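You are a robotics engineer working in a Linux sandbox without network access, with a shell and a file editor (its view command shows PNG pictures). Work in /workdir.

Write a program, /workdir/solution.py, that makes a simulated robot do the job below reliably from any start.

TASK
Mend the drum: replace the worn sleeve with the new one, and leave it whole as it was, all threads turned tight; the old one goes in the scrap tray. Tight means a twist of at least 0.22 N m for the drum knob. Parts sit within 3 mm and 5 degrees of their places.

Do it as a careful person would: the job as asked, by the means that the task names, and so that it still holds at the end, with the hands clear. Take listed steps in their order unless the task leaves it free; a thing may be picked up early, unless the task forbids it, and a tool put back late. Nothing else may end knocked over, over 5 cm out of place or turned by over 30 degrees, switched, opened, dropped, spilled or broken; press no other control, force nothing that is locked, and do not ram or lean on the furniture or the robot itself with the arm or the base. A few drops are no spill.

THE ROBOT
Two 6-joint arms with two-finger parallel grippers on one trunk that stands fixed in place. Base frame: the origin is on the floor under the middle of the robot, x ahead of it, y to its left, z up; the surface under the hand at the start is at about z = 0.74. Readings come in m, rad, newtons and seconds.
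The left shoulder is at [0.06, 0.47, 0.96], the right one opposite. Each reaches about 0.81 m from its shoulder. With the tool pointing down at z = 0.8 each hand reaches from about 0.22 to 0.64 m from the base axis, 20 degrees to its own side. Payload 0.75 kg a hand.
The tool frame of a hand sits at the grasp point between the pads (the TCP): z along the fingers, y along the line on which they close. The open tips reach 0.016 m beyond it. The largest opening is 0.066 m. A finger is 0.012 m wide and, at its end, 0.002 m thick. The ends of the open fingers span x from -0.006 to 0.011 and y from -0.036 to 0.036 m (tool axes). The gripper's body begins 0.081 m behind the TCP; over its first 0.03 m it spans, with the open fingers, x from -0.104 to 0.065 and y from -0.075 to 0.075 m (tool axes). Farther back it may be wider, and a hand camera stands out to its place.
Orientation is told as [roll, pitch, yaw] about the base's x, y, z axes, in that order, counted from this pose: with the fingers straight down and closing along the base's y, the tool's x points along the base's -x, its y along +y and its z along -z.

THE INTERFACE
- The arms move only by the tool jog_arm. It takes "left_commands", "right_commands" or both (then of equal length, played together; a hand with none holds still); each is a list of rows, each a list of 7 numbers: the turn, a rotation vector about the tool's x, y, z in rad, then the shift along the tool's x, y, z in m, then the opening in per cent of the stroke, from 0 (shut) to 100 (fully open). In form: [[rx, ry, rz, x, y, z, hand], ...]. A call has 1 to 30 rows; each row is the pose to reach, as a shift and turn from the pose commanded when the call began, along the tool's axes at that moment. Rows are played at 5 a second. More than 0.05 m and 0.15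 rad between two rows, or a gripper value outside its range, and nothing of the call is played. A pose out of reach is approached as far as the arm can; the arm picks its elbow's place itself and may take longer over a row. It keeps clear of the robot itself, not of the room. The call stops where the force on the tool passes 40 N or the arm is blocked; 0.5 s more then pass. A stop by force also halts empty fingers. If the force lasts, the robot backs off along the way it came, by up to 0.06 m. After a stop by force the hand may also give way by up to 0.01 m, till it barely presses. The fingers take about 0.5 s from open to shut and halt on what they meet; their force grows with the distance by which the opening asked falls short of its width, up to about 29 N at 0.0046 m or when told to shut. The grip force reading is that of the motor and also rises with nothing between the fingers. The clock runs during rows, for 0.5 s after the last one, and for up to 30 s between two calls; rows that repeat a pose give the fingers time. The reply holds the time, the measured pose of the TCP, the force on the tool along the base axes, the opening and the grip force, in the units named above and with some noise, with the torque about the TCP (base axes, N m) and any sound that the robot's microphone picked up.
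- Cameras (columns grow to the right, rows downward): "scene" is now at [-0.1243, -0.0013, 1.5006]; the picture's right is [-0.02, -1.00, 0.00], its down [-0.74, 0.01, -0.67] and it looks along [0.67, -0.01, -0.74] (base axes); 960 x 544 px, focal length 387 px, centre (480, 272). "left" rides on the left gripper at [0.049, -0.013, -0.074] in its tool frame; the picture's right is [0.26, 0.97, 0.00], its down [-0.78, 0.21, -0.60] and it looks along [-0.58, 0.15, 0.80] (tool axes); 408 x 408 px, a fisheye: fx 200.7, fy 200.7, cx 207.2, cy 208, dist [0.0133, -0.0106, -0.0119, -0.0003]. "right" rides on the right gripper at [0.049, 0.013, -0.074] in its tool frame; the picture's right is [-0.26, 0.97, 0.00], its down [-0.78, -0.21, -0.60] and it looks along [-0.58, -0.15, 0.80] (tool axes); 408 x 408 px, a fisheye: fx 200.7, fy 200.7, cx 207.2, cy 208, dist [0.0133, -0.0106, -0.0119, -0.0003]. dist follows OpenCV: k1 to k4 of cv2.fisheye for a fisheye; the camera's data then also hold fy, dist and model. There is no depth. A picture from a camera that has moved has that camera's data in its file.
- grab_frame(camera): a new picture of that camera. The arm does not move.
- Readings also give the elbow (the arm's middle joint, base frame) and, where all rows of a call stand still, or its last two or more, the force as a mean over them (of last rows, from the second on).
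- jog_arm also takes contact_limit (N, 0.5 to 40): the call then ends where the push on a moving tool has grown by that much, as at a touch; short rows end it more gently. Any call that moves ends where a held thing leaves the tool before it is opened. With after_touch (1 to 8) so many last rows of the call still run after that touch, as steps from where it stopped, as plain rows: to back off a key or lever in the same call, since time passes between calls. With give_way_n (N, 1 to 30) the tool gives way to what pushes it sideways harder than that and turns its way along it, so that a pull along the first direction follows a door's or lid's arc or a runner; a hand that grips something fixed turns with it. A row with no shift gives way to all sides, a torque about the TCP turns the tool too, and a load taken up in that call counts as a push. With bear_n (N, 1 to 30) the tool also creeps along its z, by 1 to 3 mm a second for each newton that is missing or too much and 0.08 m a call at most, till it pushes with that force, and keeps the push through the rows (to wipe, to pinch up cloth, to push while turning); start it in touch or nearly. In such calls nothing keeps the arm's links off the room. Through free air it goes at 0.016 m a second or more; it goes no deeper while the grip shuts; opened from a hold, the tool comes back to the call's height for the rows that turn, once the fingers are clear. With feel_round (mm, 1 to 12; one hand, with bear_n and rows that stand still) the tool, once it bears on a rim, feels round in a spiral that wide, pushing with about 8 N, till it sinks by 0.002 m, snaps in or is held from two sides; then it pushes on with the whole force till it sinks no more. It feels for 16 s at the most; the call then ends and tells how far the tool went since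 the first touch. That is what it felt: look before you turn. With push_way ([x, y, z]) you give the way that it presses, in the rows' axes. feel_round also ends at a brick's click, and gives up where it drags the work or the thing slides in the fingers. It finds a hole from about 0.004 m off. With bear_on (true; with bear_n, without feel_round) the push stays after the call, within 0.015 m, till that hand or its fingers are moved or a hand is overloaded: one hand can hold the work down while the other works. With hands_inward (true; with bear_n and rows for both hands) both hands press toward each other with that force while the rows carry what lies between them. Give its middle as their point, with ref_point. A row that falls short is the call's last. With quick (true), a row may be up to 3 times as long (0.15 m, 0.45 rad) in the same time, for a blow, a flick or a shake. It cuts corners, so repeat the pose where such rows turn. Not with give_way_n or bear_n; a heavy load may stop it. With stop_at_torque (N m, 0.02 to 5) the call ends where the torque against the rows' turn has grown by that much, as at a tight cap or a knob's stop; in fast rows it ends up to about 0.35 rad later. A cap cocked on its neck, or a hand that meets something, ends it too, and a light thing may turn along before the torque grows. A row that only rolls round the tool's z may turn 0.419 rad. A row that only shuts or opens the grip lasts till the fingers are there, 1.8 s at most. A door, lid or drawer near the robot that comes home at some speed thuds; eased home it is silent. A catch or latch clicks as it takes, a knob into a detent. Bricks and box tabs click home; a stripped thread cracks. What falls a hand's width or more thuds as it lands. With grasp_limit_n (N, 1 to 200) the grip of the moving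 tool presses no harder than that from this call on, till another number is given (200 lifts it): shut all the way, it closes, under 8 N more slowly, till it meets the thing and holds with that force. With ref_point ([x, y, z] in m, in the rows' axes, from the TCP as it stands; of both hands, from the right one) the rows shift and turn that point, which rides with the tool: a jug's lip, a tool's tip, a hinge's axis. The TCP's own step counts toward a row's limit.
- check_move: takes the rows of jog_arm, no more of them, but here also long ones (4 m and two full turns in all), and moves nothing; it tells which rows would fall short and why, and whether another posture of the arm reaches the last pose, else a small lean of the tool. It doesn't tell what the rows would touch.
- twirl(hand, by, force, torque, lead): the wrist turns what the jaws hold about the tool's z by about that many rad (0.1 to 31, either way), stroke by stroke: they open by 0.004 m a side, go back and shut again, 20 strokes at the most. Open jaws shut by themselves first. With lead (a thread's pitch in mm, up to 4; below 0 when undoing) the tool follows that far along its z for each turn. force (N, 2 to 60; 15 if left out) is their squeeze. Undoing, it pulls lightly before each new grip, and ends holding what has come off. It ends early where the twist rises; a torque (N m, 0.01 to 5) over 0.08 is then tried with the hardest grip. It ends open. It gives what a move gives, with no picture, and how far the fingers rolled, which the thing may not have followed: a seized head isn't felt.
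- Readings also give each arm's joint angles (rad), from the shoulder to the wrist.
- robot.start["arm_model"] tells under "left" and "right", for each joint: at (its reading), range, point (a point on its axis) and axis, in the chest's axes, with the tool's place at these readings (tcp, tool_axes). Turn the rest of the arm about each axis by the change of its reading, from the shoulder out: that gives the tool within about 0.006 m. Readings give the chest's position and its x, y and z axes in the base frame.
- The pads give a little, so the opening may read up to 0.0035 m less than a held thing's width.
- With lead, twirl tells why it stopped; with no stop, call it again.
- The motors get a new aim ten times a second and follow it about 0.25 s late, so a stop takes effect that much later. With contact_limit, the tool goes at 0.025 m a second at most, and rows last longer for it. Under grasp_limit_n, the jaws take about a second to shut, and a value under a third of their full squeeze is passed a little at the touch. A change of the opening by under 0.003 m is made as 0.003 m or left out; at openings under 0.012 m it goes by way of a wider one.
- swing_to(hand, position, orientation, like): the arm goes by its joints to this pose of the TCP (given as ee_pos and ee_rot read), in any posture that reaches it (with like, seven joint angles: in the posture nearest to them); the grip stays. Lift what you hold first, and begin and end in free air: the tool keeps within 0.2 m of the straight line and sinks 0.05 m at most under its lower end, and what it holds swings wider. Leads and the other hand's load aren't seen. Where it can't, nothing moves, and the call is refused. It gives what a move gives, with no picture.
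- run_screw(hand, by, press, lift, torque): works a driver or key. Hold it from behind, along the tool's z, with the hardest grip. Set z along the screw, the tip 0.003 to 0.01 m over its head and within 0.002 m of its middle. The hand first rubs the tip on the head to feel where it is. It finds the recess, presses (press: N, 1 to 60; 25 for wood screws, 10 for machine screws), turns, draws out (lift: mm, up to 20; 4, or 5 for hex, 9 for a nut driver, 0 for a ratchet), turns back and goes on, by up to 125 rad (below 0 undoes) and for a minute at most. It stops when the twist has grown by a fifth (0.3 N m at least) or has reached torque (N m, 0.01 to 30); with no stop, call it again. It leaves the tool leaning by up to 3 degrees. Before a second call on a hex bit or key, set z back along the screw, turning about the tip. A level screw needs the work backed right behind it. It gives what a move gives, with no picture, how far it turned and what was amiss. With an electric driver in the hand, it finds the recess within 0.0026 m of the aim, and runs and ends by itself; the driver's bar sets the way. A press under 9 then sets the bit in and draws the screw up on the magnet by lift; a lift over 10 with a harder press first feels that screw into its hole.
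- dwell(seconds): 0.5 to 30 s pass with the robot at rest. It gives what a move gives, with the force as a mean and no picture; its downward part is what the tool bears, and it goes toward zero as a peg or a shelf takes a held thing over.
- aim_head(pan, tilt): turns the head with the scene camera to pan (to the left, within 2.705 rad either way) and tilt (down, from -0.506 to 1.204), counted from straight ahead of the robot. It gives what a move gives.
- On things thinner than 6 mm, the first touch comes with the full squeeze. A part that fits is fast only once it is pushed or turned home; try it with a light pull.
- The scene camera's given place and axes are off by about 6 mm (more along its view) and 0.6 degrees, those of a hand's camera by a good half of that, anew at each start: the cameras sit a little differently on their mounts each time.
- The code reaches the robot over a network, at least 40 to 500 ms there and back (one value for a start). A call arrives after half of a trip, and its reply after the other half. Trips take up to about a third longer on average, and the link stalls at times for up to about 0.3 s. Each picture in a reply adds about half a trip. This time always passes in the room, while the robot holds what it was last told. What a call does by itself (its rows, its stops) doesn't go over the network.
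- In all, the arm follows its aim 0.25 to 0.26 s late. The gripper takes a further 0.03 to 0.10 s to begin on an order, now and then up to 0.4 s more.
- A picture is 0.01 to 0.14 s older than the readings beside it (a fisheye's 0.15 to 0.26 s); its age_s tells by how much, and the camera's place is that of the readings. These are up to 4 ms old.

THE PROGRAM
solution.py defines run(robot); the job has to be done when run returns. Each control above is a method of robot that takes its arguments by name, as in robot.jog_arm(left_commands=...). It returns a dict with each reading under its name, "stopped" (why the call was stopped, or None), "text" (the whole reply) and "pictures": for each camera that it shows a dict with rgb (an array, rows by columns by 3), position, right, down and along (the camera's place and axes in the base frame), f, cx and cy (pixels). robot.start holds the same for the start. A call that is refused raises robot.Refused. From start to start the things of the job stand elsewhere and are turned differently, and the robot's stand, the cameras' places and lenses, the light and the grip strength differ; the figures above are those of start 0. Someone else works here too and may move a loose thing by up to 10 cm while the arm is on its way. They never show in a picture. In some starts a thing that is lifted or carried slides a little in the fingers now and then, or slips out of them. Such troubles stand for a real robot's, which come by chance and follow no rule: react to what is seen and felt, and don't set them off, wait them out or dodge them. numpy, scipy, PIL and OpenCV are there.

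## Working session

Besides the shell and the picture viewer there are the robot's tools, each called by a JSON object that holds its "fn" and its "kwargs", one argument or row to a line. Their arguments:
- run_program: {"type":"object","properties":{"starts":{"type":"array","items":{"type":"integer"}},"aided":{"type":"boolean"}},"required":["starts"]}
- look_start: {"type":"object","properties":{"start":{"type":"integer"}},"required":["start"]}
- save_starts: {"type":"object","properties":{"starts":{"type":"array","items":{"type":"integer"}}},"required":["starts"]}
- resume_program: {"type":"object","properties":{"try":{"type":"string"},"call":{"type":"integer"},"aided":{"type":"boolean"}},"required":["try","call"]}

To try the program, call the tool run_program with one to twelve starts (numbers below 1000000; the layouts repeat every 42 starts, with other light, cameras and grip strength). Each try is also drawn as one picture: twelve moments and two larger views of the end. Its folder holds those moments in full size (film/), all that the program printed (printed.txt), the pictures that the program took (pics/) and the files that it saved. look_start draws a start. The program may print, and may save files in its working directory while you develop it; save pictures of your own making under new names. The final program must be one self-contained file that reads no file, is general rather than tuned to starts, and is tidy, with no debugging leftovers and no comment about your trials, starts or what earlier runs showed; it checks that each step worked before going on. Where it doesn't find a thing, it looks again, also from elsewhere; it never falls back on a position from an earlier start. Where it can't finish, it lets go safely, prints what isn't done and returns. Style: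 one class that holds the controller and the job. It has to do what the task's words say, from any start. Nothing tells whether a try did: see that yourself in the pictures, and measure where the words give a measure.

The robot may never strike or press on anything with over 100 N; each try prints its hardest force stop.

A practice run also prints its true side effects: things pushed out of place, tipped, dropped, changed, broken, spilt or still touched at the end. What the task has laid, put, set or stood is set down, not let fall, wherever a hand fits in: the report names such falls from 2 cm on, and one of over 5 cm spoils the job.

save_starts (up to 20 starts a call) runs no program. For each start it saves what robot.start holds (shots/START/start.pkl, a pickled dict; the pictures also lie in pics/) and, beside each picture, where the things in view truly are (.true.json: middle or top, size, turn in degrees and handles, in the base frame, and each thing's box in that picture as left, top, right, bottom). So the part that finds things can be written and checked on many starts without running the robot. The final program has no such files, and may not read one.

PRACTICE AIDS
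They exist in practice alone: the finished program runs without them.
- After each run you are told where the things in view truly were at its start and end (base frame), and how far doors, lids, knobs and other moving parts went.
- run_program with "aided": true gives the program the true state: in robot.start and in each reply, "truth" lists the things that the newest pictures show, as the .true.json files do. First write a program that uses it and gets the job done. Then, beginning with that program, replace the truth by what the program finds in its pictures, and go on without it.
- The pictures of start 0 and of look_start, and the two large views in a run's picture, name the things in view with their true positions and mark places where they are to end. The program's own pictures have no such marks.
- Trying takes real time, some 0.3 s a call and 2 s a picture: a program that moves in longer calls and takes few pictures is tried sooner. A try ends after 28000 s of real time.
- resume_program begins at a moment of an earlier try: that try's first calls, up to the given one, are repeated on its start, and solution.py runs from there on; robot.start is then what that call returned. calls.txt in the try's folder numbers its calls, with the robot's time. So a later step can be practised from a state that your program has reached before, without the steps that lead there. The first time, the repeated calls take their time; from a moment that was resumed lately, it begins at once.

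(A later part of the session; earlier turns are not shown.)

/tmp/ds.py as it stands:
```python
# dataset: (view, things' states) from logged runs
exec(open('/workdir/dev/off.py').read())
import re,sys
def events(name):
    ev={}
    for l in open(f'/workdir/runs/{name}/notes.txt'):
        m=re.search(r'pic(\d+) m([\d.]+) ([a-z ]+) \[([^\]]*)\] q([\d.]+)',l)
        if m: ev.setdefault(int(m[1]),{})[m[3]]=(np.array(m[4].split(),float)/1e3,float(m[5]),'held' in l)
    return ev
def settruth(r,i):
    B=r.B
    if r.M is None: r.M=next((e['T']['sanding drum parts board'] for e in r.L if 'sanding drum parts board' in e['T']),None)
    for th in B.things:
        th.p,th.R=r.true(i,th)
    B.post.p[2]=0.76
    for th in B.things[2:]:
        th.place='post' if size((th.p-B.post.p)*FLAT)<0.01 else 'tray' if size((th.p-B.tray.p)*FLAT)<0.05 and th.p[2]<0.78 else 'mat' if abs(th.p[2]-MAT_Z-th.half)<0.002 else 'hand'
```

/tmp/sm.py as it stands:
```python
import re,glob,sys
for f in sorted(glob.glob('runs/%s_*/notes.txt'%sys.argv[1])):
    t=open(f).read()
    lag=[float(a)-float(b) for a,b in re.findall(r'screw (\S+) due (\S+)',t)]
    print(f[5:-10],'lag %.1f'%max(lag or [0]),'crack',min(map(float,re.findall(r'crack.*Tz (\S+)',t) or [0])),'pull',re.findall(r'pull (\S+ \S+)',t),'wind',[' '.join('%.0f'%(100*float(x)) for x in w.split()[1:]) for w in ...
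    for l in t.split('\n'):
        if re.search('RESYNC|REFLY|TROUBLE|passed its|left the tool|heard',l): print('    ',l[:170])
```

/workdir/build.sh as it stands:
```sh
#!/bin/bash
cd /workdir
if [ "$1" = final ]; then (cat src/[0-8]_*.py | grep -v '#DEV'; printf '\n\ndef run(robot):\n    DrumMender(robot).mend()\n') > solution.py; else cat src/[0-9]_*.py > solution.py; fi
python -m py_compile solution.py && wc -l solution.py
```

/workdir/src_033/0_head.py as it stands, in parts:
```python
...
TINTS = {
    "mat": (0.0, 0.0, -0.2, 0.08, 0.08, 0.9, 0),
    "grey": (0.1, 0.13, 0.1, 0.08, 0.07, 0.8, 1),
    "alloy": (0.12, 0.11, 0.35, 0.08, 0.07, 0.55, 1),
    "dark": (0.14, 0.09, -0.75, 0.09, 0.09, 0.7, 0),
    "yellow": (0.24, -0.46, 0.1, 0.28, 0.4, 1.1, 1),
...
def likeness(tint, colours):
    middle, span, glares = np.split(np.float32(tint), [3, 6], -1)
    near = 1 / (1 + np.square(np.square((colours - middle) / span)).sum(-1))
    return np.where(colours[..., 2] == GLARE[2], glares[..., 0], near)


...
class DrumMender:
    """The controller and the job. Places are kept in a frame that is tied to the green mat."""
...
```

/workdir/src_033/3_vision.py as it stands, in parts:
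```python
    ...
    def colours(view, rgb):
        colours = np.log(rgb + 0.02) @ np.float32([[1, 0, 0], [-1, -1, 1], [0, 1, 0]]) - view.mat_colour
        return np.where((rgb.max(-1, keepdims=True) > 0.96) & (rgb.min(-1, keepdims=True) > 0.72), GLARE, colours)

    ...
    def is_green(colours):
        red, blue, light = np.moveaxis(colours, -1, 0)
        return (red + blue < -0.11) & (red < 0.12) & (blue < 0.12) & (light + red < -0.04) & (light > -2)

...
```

{"fn": "run_program", "kwargs": {
  "starts": [40,41,3042,3046,3050,3053,3054,3056,3057,3058,3061,3062]
}}

```text
start 40: the program ran to its end; ended at 717 s after 540 calls; force stops 1, the hardest at 40 N; side effects: none; picture: runs/034_start40/film.png
truly, at the start (base frame, m): drum setting post middle [0.364, -0.069, 0.816], turned -99.0 degrees; wide steel flange middle [0.364, -0.069, 0.779], turned -99.0 degrees; new sleeve middle [0.371, 0.139, 0.769], turned 17.0 degrees; blue fine sleeve middle [0.364, -0.069, 0.839], turned -99.0 degrees; thick alloy flange middle [0.364, -0.069, 0.864], turned -99.0 degrees; drum knob middle [0.364, -0.069, 0.88], turned -99.0 degrees; worn sleeve middle [0.364, -0.069, 0.801], turned -99.0 degrees; scrap tray top [0.39, -0.22, 0.754], turned -89.0 degrees; sanding drum parts board middle [0.325, 0.029, 0.745], turned -89.0 degrees; scrap tray middle [0.39, -0.22, 0.764], turned -89.0 degrees; sanding drum leaflet middle [0.657, -0.085, 0.873], turned -80.0 degrees
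truly, at the end (base frame, m): drum setting post middle [0.366, -0.066, 0.816], turned -100.0 degrees; wide steel flange middle [0.366, -0.066, 0.779], turned -99.0 degrees; rubber drum core middle [0.366, -0.066, 0.82], turned -99.0 degrees; new sleeve middle [0.366, -0.065, 0.801], turned -52.0 degrees; blue fine sleeve middle [0.366, -0.066, 0.839], turned -93.0 degrees; thick alloy flange middle [0.366, -0.066, 0.863], turned -141.0 degrees; drum knob middle [0.366, -0.066, 0.88], turned -176.0 degrees; worn sleeve middle [0.39, -0.221, 0.773], turned -114.0 degrees; scrap tray top [0.39, -0.22, 0.754], turned -89.0 degrees; scrap tray middle [0.39, -0.22, 0.764], turned -89.0 degrees
The drum is mended, and the worn sleeve is in the scrap tray.

start 41: the program ran to its end; ended at 600 s after 473 calls; force stops 0; side effects: none; picture: runs/034_start41/film.png
truly, at the start (base frame, m): drum setting post middle [0.492, 0.226, 0.816], turned -123.0 degrees; wide steel flange middle [0.492, 0.226, 0.779], turned -123.0 degrees; new sleeve middle [0.365, 0.392, 0.769], turned -153.0 degrees; blue fine sleeve middle [0.492, 0.226, 0.839], turned -123.0 degrees; thick alloy flange middle [0.492, 0.226, 0.864], turned -123.0 degrees; drum knob middle [0.492, 0.226, 0.88], turned -123.0 degrees; worn sleeve middle [0.492, 0.226, 0.801], turned -123.0 degrees; scrap tray top [0.475, 0.019, 0.754], turned -86.0 degrees; scrap tray middle [0.475, 0.019, 0.764], turned -86.0 degrees; sanding drum parts board middle [0.398, 0.264, 0.745], turned -86.0 degrees
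truly, at the end (base frame, m): drum setting post middle [0.495, 0.225, 0.816], turned -125.0 degrees; wide steel flange middle [0.495, 0.225, 0.779], turned -126.0 degrees; new sleeve middle [0.494, 0.224, 0.801], turned -172.0 degrees; blue fine sleeve middle [0.494, 0.224, 0.839], turned -127.0 degrees; thick alloy flange middle [0.495, 0.224, 0.863], turned -125.0 degrees; drum knob middle [0.495, 0.225, 0.88], turned -71.0 degrees; worn sleeve middle [0.475, 0.018, 0.773], turned -140.0 degrees; scrap tray top [0.475, 0.019, 0.754], turned -86.0 degrees; sanding drum parts board middle [0.399, 0.264, 0.745], turned -86.0 degrees
The drum is mended, and the worn sleeve is in the scrap tray.

start 3042: the program ran to its end; ended at 701 s after 534 calls; force stops 0; side effects: none; picture: runs/034_start3042/film.png
truly, at the start (base frame, m): drum setting post middle [0.399, 0.05, 0.816], turned -137.0 degrees; wide steel flange middle [0.399, 0.05, 0.779], turned -137.0 degrees; new sleeve middle [0.327, 0.238, 0.769], turned -34.0 degrees; blue fine sleeve middle [0.399, 0.05, 0.839], turned -137.0 degrees; thick alloy flange middle [0.399, 0.05, 0.864], turned -137.0 degrees; drum knob middle [0.399, 0.05, 0.88], turned -137.0 degrees; worn sleeve middle [0.399, 0.05, 0.801], turned -137.0 degrees; scrap tray top [0.45, -0.141, 0.754], turned -90.0 degrees; scrap tray middle [0.45, -0.141, 0.764], turned -90.0 degrees; sanding drum parts board middle [0.391, 0.109, 0.745], turned -90.0 degrees
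truly, at the end (base frame, m): drum setting post middle [0.401, 0.047, 0.816], turned -138.0 degrees; wide steel flange middle [0.402, 0.046, 0.779], turned -137.0 degrees; new sleeve middle [0.401, 0.046, 0.801], turned -45.0 degrees; blue fine sleeve middle [0.401, 0.047, 0.839], turned -17.0 degrees; thick alloy flange middle [0.401, 0.047, 0.863], turned -134.0 degrees; drum knob middle [0.401, 0.047, 0.88], turned 169.0 degrees; worn sleeve middle [0.449, -0.141, 0.773], turned 132.0 degrees; scrap tray top [0.45, -0.141, 0.754], turned -90.0 degrees
The drum is mended, and the worn sleeve is in the scrap tray.

start 3046: the program ran to its end; ended at 639 s after 518 calls; force stops 0; side effects: none; picture: runs/034_start3046/film.png
truly, at the start (base frame, m): drum setting post middle [0.381, 0.131, 0.816], turned -34.0 degrees; wide steel flange middle [0.381, 0.131, 0.779], turned -34.0 degrees; new sleeve middle [0.55, 0.266, 0.769], turned 96.0 degrees; blue fine sleeve middle [0.381, 0.131, 0.839], turned -34.0 degrees; thick alloy flange middle [0.381, 0.131, 0.864], turned -34.0 degrees; drum knob middle [0.381, 0.131, 0.88], turned -34.0 degrees; worn sleeve middle [0.381, 0.131, 0.801], turned -34.0 degrees; scrap tray top [0.506, -0.144, 0.754], turned -88.0 degrees; scrap tray middle [0.506, -0.144, 0.764], turned -88.0 degrees; sanding drum parts board middle [0.435, 0.104, 0.745], turned -88.0 degrees; sanding drum leaflet middle [0.753, -0.038, 0.873], turned -88.0 degrees
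truly, at the end (base frame, m): drum setting post middle [0.385, 0.127, 0.816], turned -35.0 degrees; wide steel flange middle [0.385, 0.127, 0.779], turned -35.0 degrees; new sleeve middle [0.385, 0.127, 0.801], turned 77.0 degrees; blue fine sleeve middle [0.385, 0.127, 0.839], turned -36.0 degrees; thick alloy flange middle [0.385, 0.127, 0.863], turned -34.0 degrees; drum knob middle [0.385, 0.127, 0.88], turned 33.0 degrees; worn sleeve middle [0.505, -0.145, 0.773], turned -53.0 degrees; scrap tray top [0.506, -0.144, 0.754], turned -88.0 degrees
The drum is mended, and the worn sleeve is in the scrap tray.

start 3050: the program ran to its end; ended at 709 s after 526 calls; force stops 0; side effects: none; picture: runs/034_start3050/film.png
truly, at the start (base frame, m): drum setting post middle [0.382, 0.078, 0.816], turned -81.0 degrees; wide steel flange middle [0.382, 0.078, 0.779], turned -81.0 degrees; new sleeve middle [0.251, 0.177, 0.769], turned -106.0 degrees; blue fine sleeve middle [0.382, 0.078, 0.839], turned -81.0 degrees; thick alloy flange middle [0.382, 0.078, 0.864], turned -81.0 degrees; drum knob middle [0.382, 0.078, 0.88], turned -81.0 degrees; worn sleeve middle [0.382, 0.078, 0.801], turned -81.0 degrees; scrap tray top [0.369, -0.15, 0.754], turned -93.0 degrees; scrap tray middle [0.369, -0.15, 0.764], turned -93.0 degrees; sanding drum parts board middle [0.323, 0.103, 0.745], turned -93.0 degrees
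truly, at the end (base frame, m): drum setting post middle [0.384, 0.075, 0.816], turned -83.0 degrees; wide steel flange middle [0.384, 0.075, 0.779], turned -83.0 degrees; new sleeve middle [0.384, 0.074, 0.801], turned -101.0 degrees; blue fine sleeve middle [0.384, 0.075, 0.839], turned -85.0 degrees; thick alloy flange middle [0.384, 0.075, 0.863], turned -97.0 degrees; drum knob middle [0.384, 0.075, 0.88], turned -135.0 degrees; worn sleeve middle [0.369, -0.15, 0.773], turned -30.0 degrees; scrap tray top [0.369, -0.15, 0.754], turned -93.0 degrees; scrap tray middle [0.369, -0.15, 0.764], turned -93.0 degrees
The drum is mended, and the worn sleeve is in the scrap tray.

start 3053: the program ran to its end; ended at 1285 s after 745 calls; force stops 0; side effects: none; picture: runs/034_start3053/film.png
truly, at the start (base frame, m): drum setting post middle [0.488, 0.086, 0.816], turned -45.0 degrees; wide steel flange middle [0.488, 0.086, 0.779], turned -45.0 degrees; new sleeve middle [0.497, 0.251, 0.769], turned -29.0 degrees; blue fine sleeve middle [0.488, 0.086, 0.839], turned -45.0 degrees; thick alloy flange middle [0.488, 0.086, 0.864], turned -45.0 degrees; drum knob middle [0.488, 0.086, 0.88], turned -45.0 degrees; worn sleeve middle [0.488, 0.086, 0.801], turned -45.0 degrees; scrap tray top [0.545, -0.19, 0.754], turned -94.0 degrees; scrap tray middle [0.545, -0.19, 0.764], turned -94.0 degrees; sanding drum parts board middle [0.503, 0.064, 0.745], turned -94.0 degrees
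truly, at the end (base frame, m): drum setting post middle [0.497, 0.079, 0.816], turned -45.0 degrees; wide steel flange middle [0.497, 0.078, 0.779], turned -45.0 degrees; new sleeve middle [0.498, 0.078, 0.801], turned -45.0 degrees; blue fine sleeve middle [0.497, 0.078, 0.839], turned -47.0 degrees; thick alloy flange middle [0.497, 0.078, 0.863], turned -48.0 degrees; drum knob middle [0.497, 0.079, 0.88], turned 117.0 degrees; worn sleeve middle [0.546, -0.189, 0.773], turned 166.0 degrees; scrap tray top [0.545, -0.19, 0.754], turned -94.0 degrees
The drum is mended, and the worn sleeve is in the scrap tray.

start 3054: the program ran to its end; ended at 827 s after 580 calls; force stops 0; side effects: none; picture: runs/034_start3054/film.png
truly, at the start (base frame, m): drum setting post middle [0.466, 0.155, 0.816], turned -108.0 degrees; wide steel flange middle [0.466, 0.155, 0.779], turned -108.0 degrees; new sleeve middle [0.603, 0.177, 0.769], turned -132.0 degrees; blue fine sleeve middle [0.466, 0.155, 0.839], turned -108.0 degrees; thick alloy flange middle [0.466, 0.155, 0.864], turned -108.0 degrees; drum knob middle [0.466, 0.155, 0.88], turned -108.0 degrees; worn sleeve middle [0.466, 0.155, 0.801], turned -108.0 degrees; scrap tray top [0.55, -0.129, 0.754], turned -87.0 degrees; sanding drum parts board middle [0.476, 0.117, 0.745], turned -87.0 degrees; scrap tray middle [0.55, -0.129, 0.764], turned -87.0 degrees
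truly, at the end (base frame, m): drum setting post middle [0.47, 0.152, 0.816], turned -108.0 degrees; wide steel flange middle [0.47, 0.151, 0.779], turned -109.0 degrees; new sleeve middle [0.47, 0.152, 0.801], turned -142.0 degrees; blue fine sleeve middle [0.469, 0.151, 0.839], turned -108.0 degrees; thick alloy flange middle [0.47, 0.152, 0.863], turned -114.0 degrees; drum knob middle [0.47, 0.152, 0.88], turned -4.0 degrees; worn sleeve middle [0.549, -0.129, 0.773], turned -150.0 degrees; scrap tray top [0.55, -0.129, 0.754], turned -87.0 degrees
The drum is mended, and the worn sleeve is in the scrap tray.

start 3056: the program ran to its end; ended at 674 s after 529 calls; force stops 0; side effects: none; picture: runs/034_start3056/film.png
truly, at the start (base frame, m): drum setting post middle [0.386, 0.104, 0.816], turned -116.0 degrees; wide steel flange middle [0.386, 0.104, 0.779], turned -116.0 degrees; new sleeve middle [0.419, 0.315, 0.769], turned 141.0 degrees; blue fine sleeve middle [0.386, 0.104, 0.839], turned -116.0 degrees; thick alloy flange middle [0.386, 0.104, 0.864], turned -116.0 degrees; drum knob middle [0.386, 0.104, 0.88], turned -116.0 degrees; worn sleeve middle [0.386, 0.104, 0.801], turned -116.0 degrees; scrap tray top [0.561, 0.129, 0.754], turned -79.0 degrees; sanding drum parts board middle [0.435, 0.147, 0.745], turned -93.0 degrees
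truly, at the end (base frame, m): drum setting post middle [0.388, 0.101, 0.816], turned -116.0 degrees; wide steel flange middle [0.388, 0.101, 0.779], turned -118.0 degrees; new sleeve middle [0.388, 0.101, 0.801], turned 119.0 degrees; blue fine sleeve middle [0.388, 0.101, 0.839], turned -117.0 degrees; thick alloy flange middle [0.388, 0.101, 0.863], turned 176.0 degrees; drum knob middle [0.388, 0.101, 0.88], turned -17.0 degrees; worn sleeve middle [0.561, 0.129, 0.773], turned -102.0 degrees; scrap tray top [0.561, 0.129, 0.754], turned -79.0 degrees
The drum is mended, and the worn sleeve is in the scrap tray.

start 3057: the program ran to its end; ended at 890 s after 570 calls; force stops 0; side effects: none; picture: runs/034_start3057/film.png
truly, at the start (base frame, m): drum setting post middle [0.517, 0.148, 0.816], turned -78.0 degrees; wide steel flange middle [0.517, 0.148, 0.779], turned -78.0 degrees; new sleeve middle [0.512, 0.302, 0.769], turned 7.0 degrees; blue fine sleeve middle [0.517, 0.148, 0.839], turned -78.0 degrees; thick alloy flange middle [0.517, 0.148, 0.864], turned -78.0 degrees; drum knob middle [0.517, 0.148, 0.88], turned -78.0 degrees; worn sleeve middle [0.517, 0.148, 0.801], turned -78.0 degrees; scrap tray top [0.535, -0.133, 0.754], turned -89.0 degrees; scrap tray middle [0.535, -0.133, 0.764], turned -89.0 degrees; sanding drum parts board middle [0.471, 0.116, 0.745], turned -89.0 degrees
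truly, at the end (base frame, m): drum setting post middle [0.521, 0.145, 0.816], turned -78.0 degrees; wide steel flange middle [0.521, 0.145, 0.779], turned -78.0 degrees; new sleeve middle [0.521, 0.145, 0.801], turned -7.0 degrees; blue fine sleeve middle [0.521, 0.145, 0.839], turned -78.0 degrees; thick alloy flange middle [0.52, 0.145, 0.863], turned -77.0 degrees; drum knob middle [0.521, 0.145, 0.88], turned -16.0 degrees; worn sleeve middle [0.533, -0.133, 0.773], turned -117.0 degrees; scrap tray top [0.535, -0.133, 0.754], turned -89.0 degrees
The drum is mended, and the worn sleeve is in the scrap tray.

start 3058: the program ran to its end; ended at 753 s after 551 calls; force stops 0; side effects: none; picture: runs/034_start3058/film.png
truly, at the start (base frame, m): drum setting post middle [0.338, 0.007, 0.816], turned -115.0 degrees; wide steel flange middle [0.338, 0.007, 0.779], turned -115.0 degrees; new sleeve middle [0.434, 0.129, 0.769], turned -175.0 degrees; blue fine sleeve middle [0.338, 0.007, 0.839], turned -115.0 degrees; thick alloy flange middle [0.338, 0.007, 0.864], turned -115.0 degrees; drum knob middle [0.338, 0.007, 0.88], turned -115.0 degrees; worn sleeve middle [0.338, 0.007, 0.801], turned -115.0 degrees; scrap tray top [0.423, -0.254, 0.754], turned -95.0 degrees; scrap tray middle [0.423, -0.254, 0.764], turned -95.0 degrees; sanding drum parts board middle [0.385, 0.0, 0.745], turned -95.0 degrees; sanding drum leaflet middle [0.713, -0.084, 0.873], turned -95.0 degrees
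truly, at the end (base frame, m): drum setting post middle [0.341, 0.004, 0.816], turned -115.0 degrees; wide steel flange middle [0.341, 0.004, 0.779], turned -115.0 degrees; new sleeve middle [0.34, 0.005, 0.801], turned 65.0 degrees; blue fine sleeve middle [0.341, 0.004, 0.839], turned 118.0 degrees; thick alloy flange middle [0.34, 0.004, 0.863], turned -112.0 degrees; drum knob middle [0.341, 0.004, 0.88], turned -26.0 degrees; worn sleeve middle [0.423, -0.257, 0.773], turned -175.0 degrees; scrap tray top [0.424, -0.254, 0.754], turned -95.0 degrees; scrap tray middle [0.424, -0.254, 0.764], turned -95.0 degrees
The drum is mended, and the worn sleeve is in the scrap tray.

start 3061: the program ran to its end; ended at 656 s after 522 calls; force stops 0; side effects: none; picture: runs/034_start3061/film.png
truly, at the start (base frame, m): drum setting post middle [0.401, 0.129, 0.816], turned -49.0 degrees; wide steel flange middle [0.401, 0.129, 0.779], turned -49.0 degrees; new sleeve middle [0.466, 0.279, 0.769], turned 126.0 degrees; blue fine sleeve middle [0.401, 0.129, 0.839], turned -49.0 degrees; thick alloy flange middle [0.401, 0.129, 0.864], turned -49.0 degrees; drum knob middle [0.401, 0.129, 0.88], turned -49.0 degrees; worn sleeve middle [0.401, 0.129, 0.801], turned -49.0 degrees; scrap tray top [0.419, -0.158, 0.754], turned -89.0 degrees; sanding drum parts board middle [0.356, 0.091, 0.745], turned -89.0 degrees; scrap tray middle [0.419, -0.158, 0.764], turned -89.0 degrees
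truly, at the end (base frame, m): drum setting post middle [0.405, 0.126, 0.816], turned -49.0 degrees; wide steel flange middle [0.405, 0.126, 0.779], turned -53.0 degrees; new sleeve middle [0.404, 0.126, 0.801], turned 97.0 degrees; blue fine sleeve middle [0.404, 0.126, 0.839], turned -55.0 degrees; thick alloy flange middle [0.404, 0.126, 0.863], turned -50.0 degrees; drum knob middle [0.405, 0.126, 0.88], turned 51.0 degrees; worn sleeve middle [0.418, -0.16, 0.773], turned -105.0 degrees; scrap tray top [0.419, -0.159, 0.754], turned -89.0 degrees
The drum is mended, and the worn sleeve is in the scrap tray.

start 3062: the program ran to its end; ended at 951 s after 611 calls; force stops 1, the hardest at 47 N; side effects: none; picture: runs/034_start3062/film.png
truly, at the start (base frame, m): drum setting post middle [0.36, 0.17, 0.816], turned -113.0 degrees; wide steel flange middle [0.36, 0.17, 0.779], turned -113.0 degrees; new sleeve middle [0.349, 0.41, 0.769], turned 74.0 degrees; blue fine sleeve middle [0.36, 0.17, 0.839], turned -113.0 degrees; thick alloy flange middle [0.36, 0.17, 0.864], turned -113.0 degrees; drum knob middle [0.36, 0.17, 0.88], turned -113.0 degrees; worn sleeve middle [0.36, 0.17, 0.801], turned -113.0 degrees; scrap tray top [0.384, -0.14, 0.754], turned -93.0 degrees; sanding drum parts board middle [0.335, 0.113, 0.745], turned -93.0 degrees; scrap tray middle [0.384, -0.14, 0.764], turned -93.0 degrees; blue work t-shirt middle [0.662, 0.38, 0.784], its own corners (two of the hem, then the upper outer ends) [[0.568, 0.372, 0.743], [0.672, 0.398, 0.742], [0.581, 0.251, 0.752], [0.593, 0.439, 0.741]], the middle of its top edge [0.772, 0.348, 0.745], 12% lying open; sanding drum leaflet middle [0.665, -0.081, 0.873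], turned -84.0 degrees
truly, at the end (base frame, m): drum setting post middle [0.364, 0.166, 0.816], turned -114.0 degrees; wide steel flange middle [0.364, 0.166, 0.779], turned -114.0 degrees; new sleeve middle [0.364, 0.165, 0.801], turned 38.0 degrees; blue fine sleeve middle [0.364, 0.166, 0.839], turned -116.0 degrees; thick alloy flange middle [0.364, 0.166, 0.863], turned -115.0 degrees; drum knob middle [0.364, 0.166, 0.88], turned -8.0 degrees; worn sleeve middle [0.379, -0.144, 0.773], turned -157.0 degrees; scrap tray top [0.384, -0.14, 0.754], turned -93.0 degrees
An attempt to put the worn sleeve in the tray failed, as the worn sleeve is not where it was.
An attempt to check the tray failed, as the worn sleeve is not where it was.
An attempt to check the tray failed, as the worn sleeve is not where it was.
An attempt to check the tray failed, as the worn sleeve is not where it was.
The drum is mended, and the worn sleeve is in the scrap tray.
```

```bash
cd /workdir; grep -v "s \(jog_arm\|dwell\|grab_frame\|aim_head\)$" runs/034_start3062/calls.txt runs/034_start40/calls.txt | head; ls runs/034_start3062/pics | grep png | tr '\n' ' '; ls runs/034_start3062/pics | head -5; cat runs/034_start3062/printed.txt
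```

```text
000_left.png 000_right.png 000_scene.png 002_left.png 004_right.png 011_scene.png 013_scene.png 017_right.png 023_left.png 026_left.png 030_left.png 033_left.png 040_left.png 051_left.png 064_left.png 077_left.png 087_left.png 096_left.png 107_left.png 117_left.png 126_left.png 134_left.png 138_left.png 143_left.png 148_left.png 151_scene.png 154_left.png 157_left.png 162_left.png 167_left.png 171_left.png 176_left.png 179_scene.png 182_left.png 185_left.png 190_left.png 195_left.png 199_left.png 204_left.png 207_scene.png 210_left.png 213_left.png 217_left.png 223_left.png 226_left.png 232_left.png 234_scene.png 240_right.png 244_right.png 248_right.png 253_scene.png 256_left.png 258_scene.png 263_right.png 266_right.png 271_right.png 277_right.png 280_right.png 284_right.png 290_right.png 293_scene.png 297_left.png 300_left.png 304_left.png 310_left.png 313_left.png 316_left.png 325_left.png 327_scene.png 330_left.png 333_left.png 336_left.png 339_left.png 343_left.png 349_left.png 352_left.png 355_left.png 362_left.png 365_scene.png 368_left.png 371_left.png 375_left.png 380_left.png 383_left.png 386_left.png 395_left.png 397_scene.png 400_left.png 403_left.png 407_left.png 412_left.png 415_left.png 418_left.png 424_left.png 434_left.png 443_left.png 451_left.png 459_left.png 468_left.png 476_left.png 501_left.png 526_left.png 552_left.png 575_left.png 579_right.png 582_scene.png 585_right.png 588_right.png 590_scene.png 593_right.png 596_right.png 600_right.png 604_scene.png 607_right.png 610_right.png 612_scene.png 615_right.png 618_right.png 622_right.png 625_scene.png 628_right.png 631_right.png 633_scene.png 636_right.png 639_right.png 643_right.png 648_right.png 651_right.png 657_right.png 000_left.json
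000_left.png
000_right.json
000_right.png
000_scene.json
An attempt to put the worn sleeve in the tray failed, as the worn sleeve is not where it was.
An attempt to check the tray failed, as the worn sleeve is not where it was.
An attempt to check the tray failed, as the worn sleeve is not where it was.
An attempt to check the tray failed, as the worn sleeve is not where it was.
The drum is mended, and the worn sleeve is in the scrap tray.
```

View /workdir/runs/034_start3062/film.png

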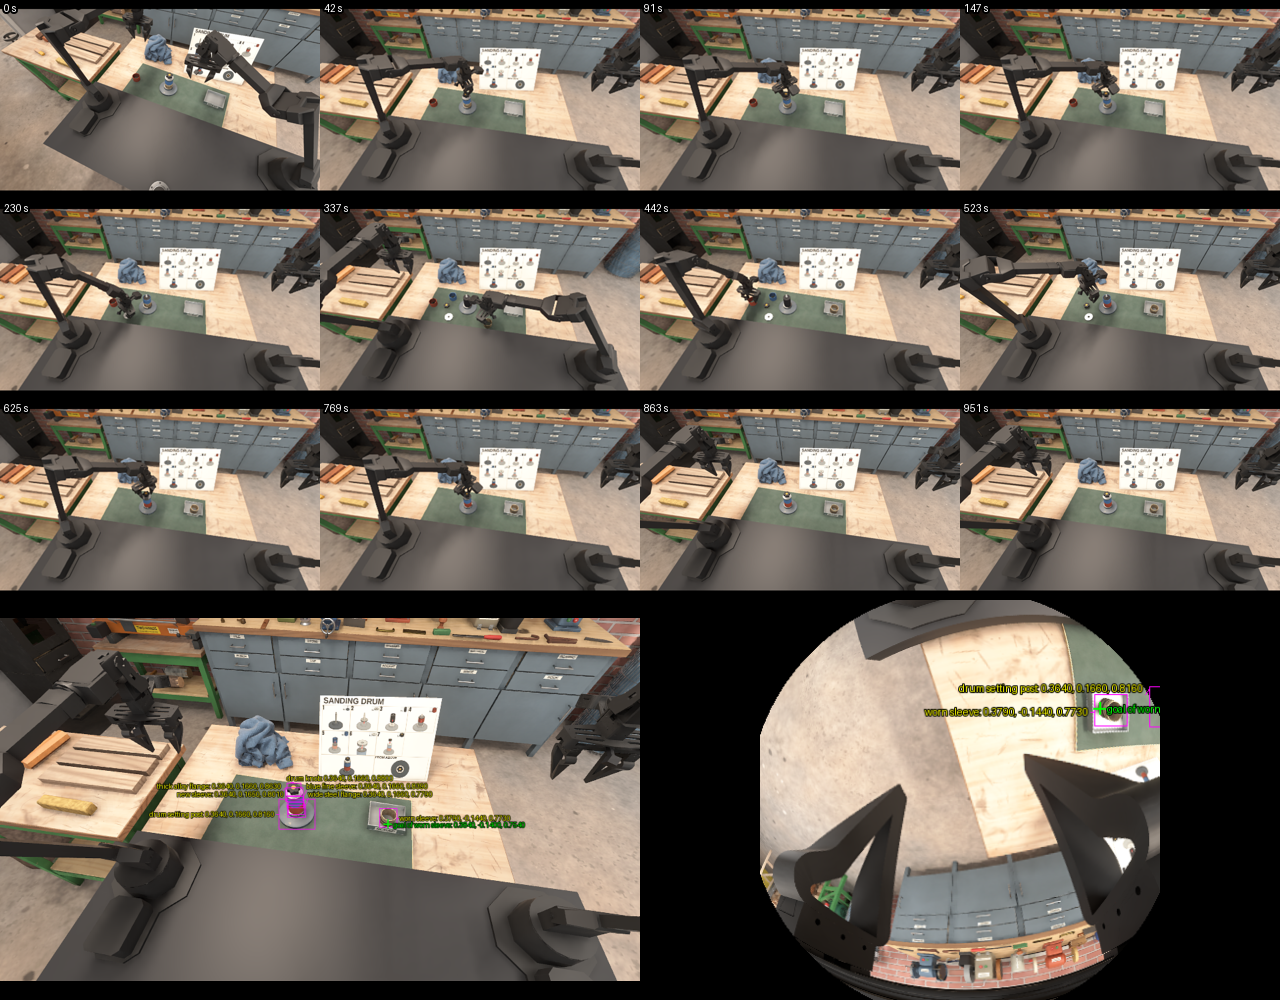

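```bash
cd /workdir; python - <<'E'
import cv2,numpy as np
d='runs/034_start3062/pics/'
ims=[cv2.putText(cv2.imread(d+n+'.png'),n,(5,20),0,.6,(0,255,255),2) for n in '232_left 240_right 244_right 248_right 579_right 588_right 600_right 657_right'.split()]
cv2.imwrite('v/z.png',np.vstack([np.hstack(ims[:4]),np.hstack(ims[4:])]))
E
cat runs/034_start3062/pics/248_right.json | head -30 | tr -d '\n '
```

```text
{"position":[0.2096,-0.0176,0.8718],"right":[-0.7564,0.6541,0.0072],"down":[0.5423,0.6209,0.566],"along":[0.3657,0.432,-0.8243],"f":200.7,"cx":207.2,"cy":208.0,"fy":200.7,"dist":[0.0133,-0.0106,-0.0119,-0.0003],"model":"fisheye","age_s":0.244}
```

View /workdir/v/z.png

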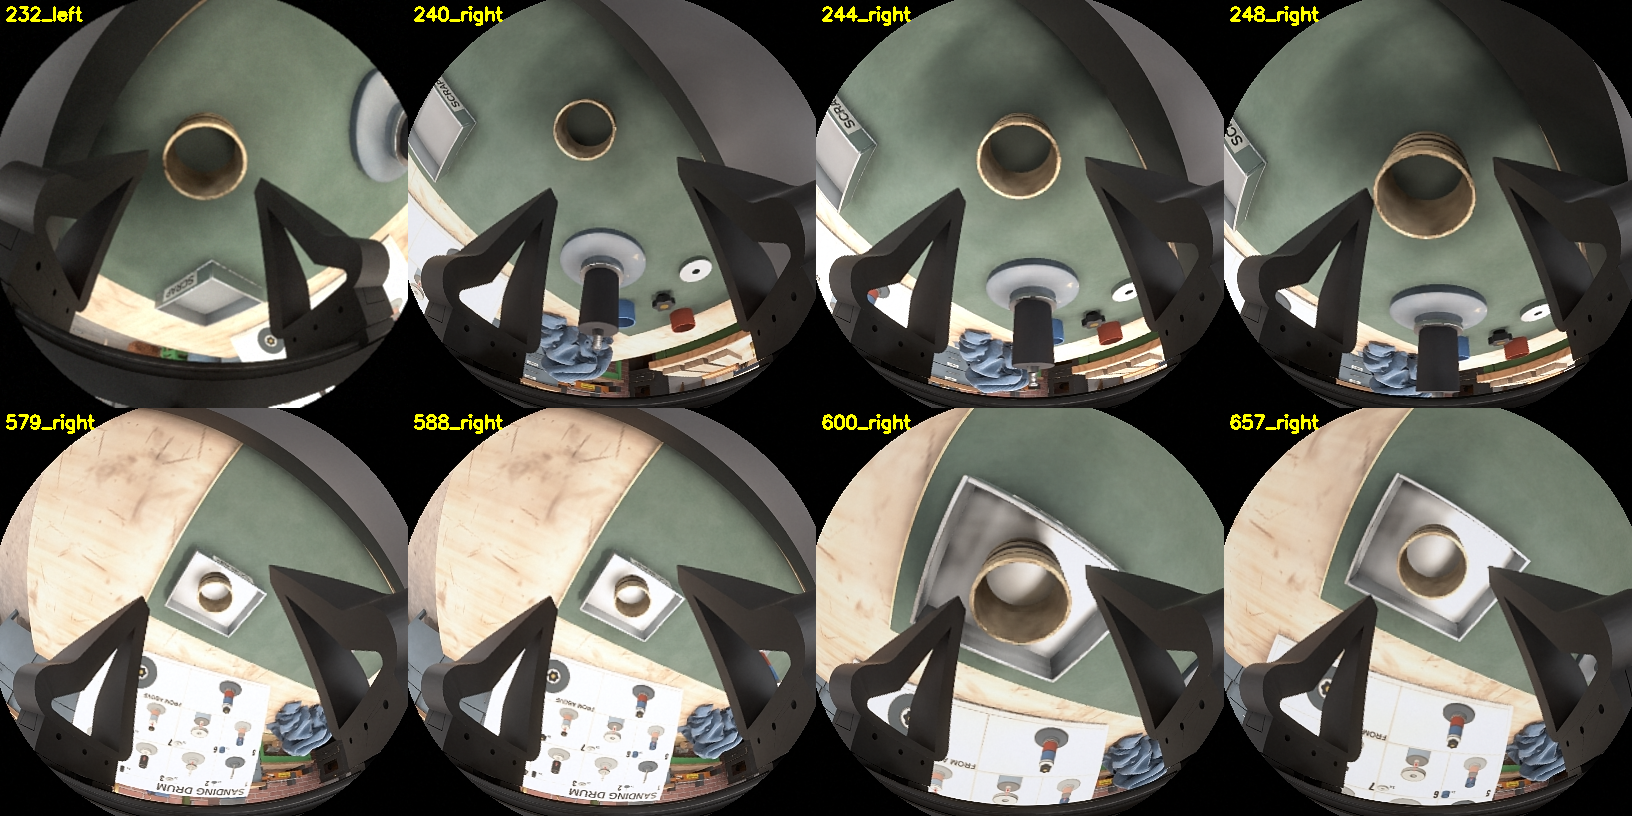

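```bash
cd /workdir; mkdir -p dev/keep; cp -r runs/034_start3062/pics dev/keep/3062; python - <<'E'
exec(open('/workdir/dev/off.py').read())
d='runs/034_start3062/pics/'
for n,c,r in (('232_left',(205,158),42),('244_right',(203,158),42),('248_right',(201,194),50),('600_right',(203,192),50),('579_right',(214,186),17)):
    im=cv2.GaussianBlur(np.float32(cv2.imread(d+n+'.png')[:,:,::-1])/255,(0,0),.6); v=Bag(mat_colour=np.zeros(3,np.float32))
    C=DrumMender.colours(v,im); g=DrumMender.is_green(C); Y,X=np.mgrid[:408,:408]; rr=np.hypot(X-c[0],Y-c[1])
    m=np.median(C[g&(C[...,0]<0.03)],0); s=(rr<r)&(C[...,0]-C[...,2-1]>0.25)
    print(n,'mat',m,'sleeve',*np.percentile(C[s]-m,[10,50,90],axis=0),'like>0.25',(likeness(TINTS['tan'],C[s]-m)>.25).mean())
E
ls runs/034*/pics -d; cat /tmp/c4.py | head -30
```

```text
232_left mat [-0.09 -0.15 -0.72] sleeve [ 0.18 -0.2  -1.01] [ 0.25 -0.13 -0.51] [ 0.3  -0.07  0.37] like>0.25 0.9966377136452788
244_right mat [-0.08 -0.12 -0.65] sleeve [ 0.19 -0.15 -0.83] [ 0.24 -0.12 -0.41] [ 0.27 -0.08  0.2 ] like>0.25 1.0
248_right mat [-0.08 -0.12 -0.8 ] sleeve [ 0.21 -0.16 -0.79] [ 0.24 -0.12 -0.34] [ 0.27 -0.08  0.28] like>0.25 0.9939582927304619
600_right mat [-0.09 -0.12 -0.67] sleeve [ 0.21 -0.14 -0.73] [ 0.24 -0.1  -0.35] [ 0.28 -0.06  0.27] like>0.25 0.9994443415447305
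579_right mat [-0.08 -0.12 -0.55] sleeve [ 0.2  -0.13 -0.44] [ 0.24 -0.1  -0.28] [ 0.26 -0.06 -0.05] like>0.25 1.0
runs/034_start3042/pics
runs/034_start3046/pics
runs/034_start3050/pics
runs/034_start3053/pics
runs/034_start3054/pics
runs/034_start3056/pics
runs/034_start3057/pics
runs/034_start3058/pics
runs/034_start3061/pics
runs/034_start3062/pics
runs/034_start40/pics
runs/034_start41/pics
# re-run locate on all logged hand views of loose things; compare with the logged result
exec(open('/tmp/ds.py').read())
S={}
for f in sorted(glob.glob('runs/'+sys.argv[1])):
    name=f[5:]; r=Run(name); B=r.B; ev=events(name)
    for i,e in ev.items():
        for th in B.things[1:]:
            if th.name in e and not e[th.name][2] and th.name in sys.argv[2:] and 'dist' in r.L[i]['pic']:
                try: settruth(r,i)
                except Exception: continue
                if th.place not in('mat','tray'): continue
                v=r.view(i); ft=B.detect(v,th,th.p+[.03,.04,0],0.13)
                if not ft or size(ft.p-e[th.name][0])>.003 or ft.quality<.45: print(name,i,th.name,ft and ((ft.p-th.p)*1e3,ft.quality,ft.score),(e[th.name][0]-th.p)*1e3,e[th.name][1])
                if ft: S.setdefault(th.name,[]).append((ft.score,ft.quality))
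for k,a in S.items(): print(k,len(a),np.percentile(a,[0,10,50],axis=0).T.ravel())
```

```bash
cd /workdir; cp -r runs/034_start40/pics dev/keep/40; rm -rf runs/034*/pics; ./build.sh
```

```text
1380 solution.py
```

{"fn": "run_program", "kwargs": {
  "starts": [3062,40],
  "aided": true
}}

```text
start 3062: the program ran to its end; ended at 816 s after 537 calls; force stops 1, the hardest at 48 N; side effects: none; picture: runs/035_start3062/film.png
truly, at the start (base frame, m): drum setting post middle [0.36, 0.17, 0.816], turned -113.0 degrees; wide steel flange middle [0.36, 0.17, 0.779], turned -113.0 degrees; new sleeve middle [0.349, 0.41, 0.769], turned 74.0 degrees; blue fine sleeve middle [0.36, 0.17, 0.839], turned -113.0 degrees; thick alloy flange middle [0.36, 0.17, 0.864], turned -113.0 degrees; drum knob middle [0.36, 0.17, 0.88], turned -113.0 degrees; worn sleeve middle [0.36, 0.17, 0.801], turned -113.0 degrees; scrap tray top [0.384, -0.14, 0.754], turned -93.0 degrees; sanding drum parts board middle [0.335, 0.113, 0.745], turned -93.0 degrees; scrap tray middle [0.384, -0.14, 0.764], turned -93.0 degrees; blue work t-shirt middle [0.662, 0.38, 0.784], its own corners (two of the hem, then the upper outer ends) [[0.568, 0.372, 0.743], [0.672, 0.398, 0.742], [0.581, 0.251, 0.752], [0.593, 0.439, 0.741]], the middle of its top edge [0.772, 0.348, 0.745], 12% lying open; sanding drum leaflet middle [0.665, -0.081, 0.873], turned -84.0 degrees
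truly, at the end (base frame, m): drum setting post middle [0.364, 0.166, 0.816], turned -114.0 degrees; wide steel flange middle [0.363, 0.167, 0.779], turned -116.0 degrees; new sleeve middle [0.363, 0.167, 0.801], turned 38.0 degrees; blue fine sleeve middle [0.363, 0.167, 0.839], turned -113.0 degrees; thick alloy flange middle [0.363, 0.167, 0.863], turned -100.0 degrees; drum knob middle [0.364, 0.166, 0.88], turned -145.0 degrees; worn sleeve middle [0.382, -0.14, 0.773], turned -154.0 degrees; scrap tray top [0.384, -0.14, 0.754], turned -93.0 degrees
An attempt to put the flange back failed, as the flange is not where it was.
The drum is mended, and the worn sleeve is in the scrap tray.

start 40: the program ran to its end; ended at 815 s after 629 calls; force stops 0; side effects: none; picture: runs/035_start40/film.png
truly, at the start (base frame, m): drum setting post middle [0.364, -0.069, 0.816], turned -99.0 degrees; wide steel flange middle [0.364, -0.069, 0.779], turned -99.0 degrees; new sleeve middle [0.371, 0.139, 0.769], turned 17.0 degrees; blue fine sleeve middle [0.364, -0.069, 0.839], turned -99.0 degrees; thick alloy flange middle [0.364, -0.069, 0.864], turned -99.0 degrees; drum knob middle [0.364, -0.069, 0.88], turned -99.0 degrees; worn sleeve middle [0.364, -0.069, 0.801], turned -99.0 degrees; scrap tray top [0.39, -0.22, 0.754], turned -89.0 degrees; sanding drum parts board middle [0.325, 0.029, 0.745], turned -89.0 degrees; scrap tray middle [0.39, -0.22, 0.764], turned -89.0 degrees; sanding drum leaflet middle [0.657, -0.085, 0.873], turned -80.0 degrees
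truly, at the end (base frame, m): drum setting post middle [0.365, -0.067, 0.816], turned -100.0 degrees; wide steel flange middle [0.365, -0.067, 0.779], turned -100.0 degrees; rubber drum core middle [0.366, -0.067, 0.82], turned -99.0 degrees; new sleeve middle [0.366, -0.067, 0.801], turned -47.0 degrees; blue fine sleeve middle [0.366, -0.067, 0.839], turned -92.0 degrees; thick alloy flange middle [0.366, -0.067, 0.863], turned -160.0 degrees; drum knob middle [0.365, -0.067, 0.88], turned -33.0 degrees; worn sleeve middle [0.389, -0.221, 0.773], turned -114.0 degrees; scrap tray top [0.39, -0.22, 0.754], turned -89.0 degrees; scrap tray middle [0.39, -0.22, 0.764], turned -89.0 degrees
An attempt to fit the new sleeve failed, as the new sleeve is not where it was.
An attempt to put the flange back failed, as the hand did not get to its place.
An attempt to put the flange back failed, as the hand did not get to its place.
An attempt to put the flange back failed, as the hand did not get to its place.
The drum is mended, and the worn sleeve is in the scrap tray.
```

```bash
cd /workdir; cp dev/solution_033.py solution.py; python /tmp/sm.py 035; head -8 runs/035_start3062/notes.txt | cut -c1-150;  grep -B8 -A4 "passed its\|HEARD.*40 N\|TROUBLE" runs/035_start3062/notes.txt | cut -c1-200 | head -60; grep "force" runs/035_start3062/plays.txt | cut -c1-400
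```

```text
035_start3062 lag 1.1 crack -0.13 pull ['8.48 3.3'] wind ['37 50 63'] work 10
     152 t248 HEARD ['stopped in row 1 (left hand): the force on the tool passed its limit at 48 N (the readings are from after the stop); the commanded pose is now the measur
     319 t496 TROUBLE LookupError('the flange is not where it was') ['attempt', 'bring', 'pick', 'close_in', 'locate']
035_start40 lag 1.7 crack -0.09 pull ['7.61 3.5'] wind ['25 51 62'] work 11
     216 t304 TROUBLE LookupError('the new sleeve is not where it was') ['attempt', 'bring', 'pick', 'locate']
     343 t472 TROUBLE LookupError('the hand did not get to its place') ['attempt', 'bring', 'pick', 'settle', 'settle']
     366 t496 TROUBLE LookupError('the hand did not get to its place') ['attempt', 'bring', 'pick', 'settle', 'settle']
     389 t520 TROUBLE LookupError('the hand did not get to its place') ['attempt', 'bring', 'pick', 'settle', 'settle']
2 t1 mount [ 1.531  2.235 -5.297 -2.025 -2.092 -5.033] 0.9857142857142858
4 t3 mount [ 2.05   0.528  0.997  0.339 -1.318  1.011] 1.0
9 t14 mat 0.6379905 0.45
11 t16   pic3 m0.57 post [379.5 180.2 758. ] q0.85 true [0.36, 0.17, 0.816] -113.0 0
11 t16   pic3 m0.57 scrap tray [ 401.1 -130.2  766.7] q1.00 true [0.384, -0.14, 0.764] -93.0 0
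11 t16   pic3 m0.57 new sleeve [369.4 422.8 767. ] q0.77 true [0.349, 0.41, 0.769] 74.0 0
21 t40   pic6 m0.43 post [377.6 174.9 759.7] q0.79 true [0.36, 0.17, 0.816] -113.0 0
21 t40   pic6 m0.43 knob [375.6 173.4 878.1] q0.99 true [0.36, 0.17, 0.88] -113.0 0
132 t219 PLAN flange mat left 0.0 [0.279 0.288 0.755]
135 t224   pic24 m0.45 post [380.1 179.2 758.8] q0.75 true [0.361, 0.169, 0.816] -113.0 0
138 t227   pic25 m0.57 post [380.  179.3 759.6] q0.71 true [0.361, 0.169, 0.816] -113.0 0
142 t232   pic26 m0.39 post [380.  179.6 759.8] q0.69 true [0.361, 0.169, 0.816] -113.0 0
144 t235 gripped flange [380.7 178.9 873.5] [-0.2  0.1] roll 0.001 w 0.0517 Fz 6.7 Tz 0.01
147 t239   pic27 m0.44 flange [379.6 180.2 897.6] q0.95 true [0.361, 0.169, 0.897] -113.0 0 held [1.2 0.1 9.6] [ 0.4 -0.1]
150 t245   pic28 m0.17 flange [279.7 288.7 775.7] q0.84 true [0.261, 0.277, 0.776] -111.0 0 held [ 0.7  0.4 10.2] [1.  0.3]
151 t247 down [279.7 285.5 766.9] [-0.4  0.5] roll -0.003 w 0.0517 Fz 23.5 Tz -0.07 load-post [-100.7  106.7  756.7]
152 t248 HEARD ['stopped in row 1 (left hand): the force on the tool passed its limit at 48 N (the readings are from after the stop); the commanded pose is now the measured one'] [-2.1, 0.7, -6.1]
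155 t251   pic29 m0.23 flange [279.2 284.9 753.8] q1.00 true [0.261, 0.274, 0.755] -112.0 0
158 t254 PLAN blue sleeve mat left 0.0 [0.44  0.301 0.769]
161 t259   pic31 m0.46 post [380.  179.3 758.5] q0.89 true [0.361, 0.169, 0.816] -113.0 0
164 t262   pic32 m0.59 post [380.1 179.3 759.4] q0.75 true [0.361, 0.169, 0.816] -113.0 0
--
305 t476 work 0.0000 [380.4 178.  880.9] [0.2 0.2] roll -0.006 w 0.0495 Fz 6.8 Tz 0.02 load-post [ -0.1   0.1 870.6]
306 t479 work 0.0000 [380.6 177.9 847.9] [ 0.2 -0.1] roll -0.003 w 0.0502 Fz 12.7 Tz -0.02 load-post [  0.2  -0.  837.6]
311 t486   pic68 m0.42 post [379.4 178.  759.6] q0.79 true [0.361, 0.169, 0.816] -113.0 0
311 t486   pic68 m0.42 blue sleeve [378.3 178.8 842.2] q0.61 true [0.36, 0.169, 0.839] -113.0 0
311 t486 ONPOST blue sleeve 0.0035773260052817946 0.0013508466983871874 0.6071428571428571
313 t488 PLAN flange post left 0.0 None
316 t492   pic70 m0.32 flange [279.2 284.6 754.6] q1.00 true [0.261, 0.274, 0.755] -112.0 0
319 t496   pic71 m0.35 flange [341.1 174.6 768.3] q0.28 true [0.242, 0.193, 0.755] -111.0 0
319 t496 TROUBLE LookupError('the flange is not where it was') ['attempt', 'bring', 'pick', 'close_in', 'locate']
320 t496 TRUTH post [0.361, 0.169, 0.816] -113.0 0; scrap tray [0.384, -0.14, 0.764] -93.0 0; knob [0.341, 0.31, 0.761] 34.0 0; flange [0.242, 0.193, 0.755] -111.0 0; blue sleeve [0.36, 0.169, 0.839] 
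326 t508   pic73 m0.28 flange [260.3 202.2 754.8] q1.00 true [0.242, 0.193, 0.755] -111.0 0
326 t508 FIND [0.259 0.203 0.755] 0.9690631628036499 0.0
328 t510 PLAN flange post left 0.0 None
152 t247.9 l 1 row [0. 0. 0. 0. 0. 0.] a0 [ 769.  310. 2343.  -38.  506.  162.] aim [ 769.  310. 2343.  -38.  506.  162.] aim-q [  7.  14. -11.   2. -15.  18.] p [282.1 287.  767. ] w 0.0614 F [-2.1, 0.7, -6.1] stopped in row 1 (left hand): the force on the tool passed its limit at 48 N (the readings are from after the stop); the commanded pose is now the measured one
```

```bash
cd /workdir; grep -B6 -A2 "TROUBLE" runs/035_start40/notes.txt | cut -c1-170 | head -50
```

```text
198 t279 down [ 394.7 -207.9  790.7] [0.2 0.3] roll 0.002 w 0.05 Fz 7.0 Tz 0.03 load-post [  23.7 -151.1  770.7]
202 t283   pic42 m0.05 worn sleeve [ 392.3 -209.6  771. ] q0.69 true [0.389, -0.221, 0.773] -114.0 0
205 t286 PLAN new sleeve post left 0.0 [0.304 0.044 0.769]
209 t297   pic44 m0.57 new sleeve [383.8 171.7 767. ] q0.64 true [0.371, 0.139, 0.769] 17.0 0
212 t300   pic45 m0.52 new sleeve [385.8 171.1 767. ] q0.68 true [0.371, 0.139, 0.769] 17.0 0
216 t304   pic46 m0.50 new sleeve [387.4 169.  767. ] q0.35 true [0.371, 0.139, 0.769] 17.0 0
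216 t304 TROUBLE LookupError('the new sleeve is not where it was') ['attempt', 'bring', 'pick', 'locate']
217 t304 TRUTH post [0.364, -0.069, 0.816] -99.0 0; scrap tray [0.39, -0.22, 0.764] -89.0 0; knob [0.264, -0.19, 0.761] 114.0 0; flange [0.244, -0.27, 0.755] -78.0 0; blu
223 t316   pic48 m0.41 new sleeve [381.5 161.5 767. ] q0.63 true [0.371, 0.139, 0.769] 17.0 0
--
321 t445   pic71 m0.26 blue sleeve [367.9 -56.1 840.7] q0.73 true [0.365, -0.069, 0.839] -92.0 0
321 t445 ONPOST blue sleeve 0.0033163391803416598 0.0006581815509176254 0.7261904761904762
323 t446 PLAN flange post right 0.0 None
326 t452   pic73 m0.06 flange [ 248.5 -256.7  754. ] q1.00 true [0.244, -0.27, 0.755] -78.0 0
329 t455   pic74 m0.11 flange [ 247.5 -256.8  754.5] q1.00 true [0.244, -0.27, 0.755] -78.0 0
333 t459   pic75 m0.09 flange [ 247.6 -256.7  754. ] q1.00 true [0.244, -0.27, 0.755] -78.0 0
343 t472 TROUBLE LookupError('the hand did not get to its place') ['attempt', 'bring', 'pick', 'settle', 'settle']
344 t472 TRUTH post [0.364, -0.069, 0.816] -99.0 0; scrap tray [0.39, -0.22, 0.764] -89.0 0; knob [0.264, -0.19, 0.761] 114.0 0; flange [0.244, -0.27, 0.755] -78.0 0; blu
346 t473 PLAN flange post right 0.0 None
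349 t477   pic77 m0.07 flange [ 248.3 -256.9  754.7] q1.00 true [0.244, -0.27, 0.755] -78.0 0
352 t479   pic78 m0.08 flange [ 247.5 -256.7  754.2] q1.00 true [0.244, -0.27, 0.755] -78.0 0
356 t483   pic79 m0.09 flange [ 247.4 -256.7  754. ] q1.00 true [0.244, -0.27, 0.755] -78.0 0
366 t496 TROUBLE LookupError('the hand did not get to its place') ['attempt', 'bring', 'pick', 'settle', 'settle']
367 t496 TRUTH post [0.364, -0.069, 0.816] -99.0 0; scrap tray [0.39, -0.22, 0.764] -89.0 0; knob [0.264, -0.19, 0.761] 114.0 0; flange [0.244, -0.27, 0.755] -78.0 0; blu
369 t498 PLAN flange post right 0.0 None
372 t501   pic81 m0.07 flange [ 247.8 -256.9  754.8] q1.00 true [0.244, -0.27, 0.755] -78.0 0
375 t504   pic82 m0.09 flange [ 247.4 -256.8  754.4] q1.00 true [0.244, -0.27, 0.755] -78.0 0
379 t507   pic83 m0.09 flange [ 247.3 -256.6  754.2] q1.00 true [0.244, -0.27, 0.755] -78.0 0
389 t520 TROUBLE LookupError('the hand did not get to its place') ['attempt', 'bring', 'pick', 'settle', 'settle']
390 t520 TRUTH post [0.364, -0.069, 0.816] -99.0 0; scrap tray [0.39, -0.22, 0.764] -89.0 0; knob [0.264, -0.19, 0.761] 114.0 0; flange [0.244, -0.27, 0.755] -78.0 0; blu
392 t522 PLAN flange post right 0.0 None
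```

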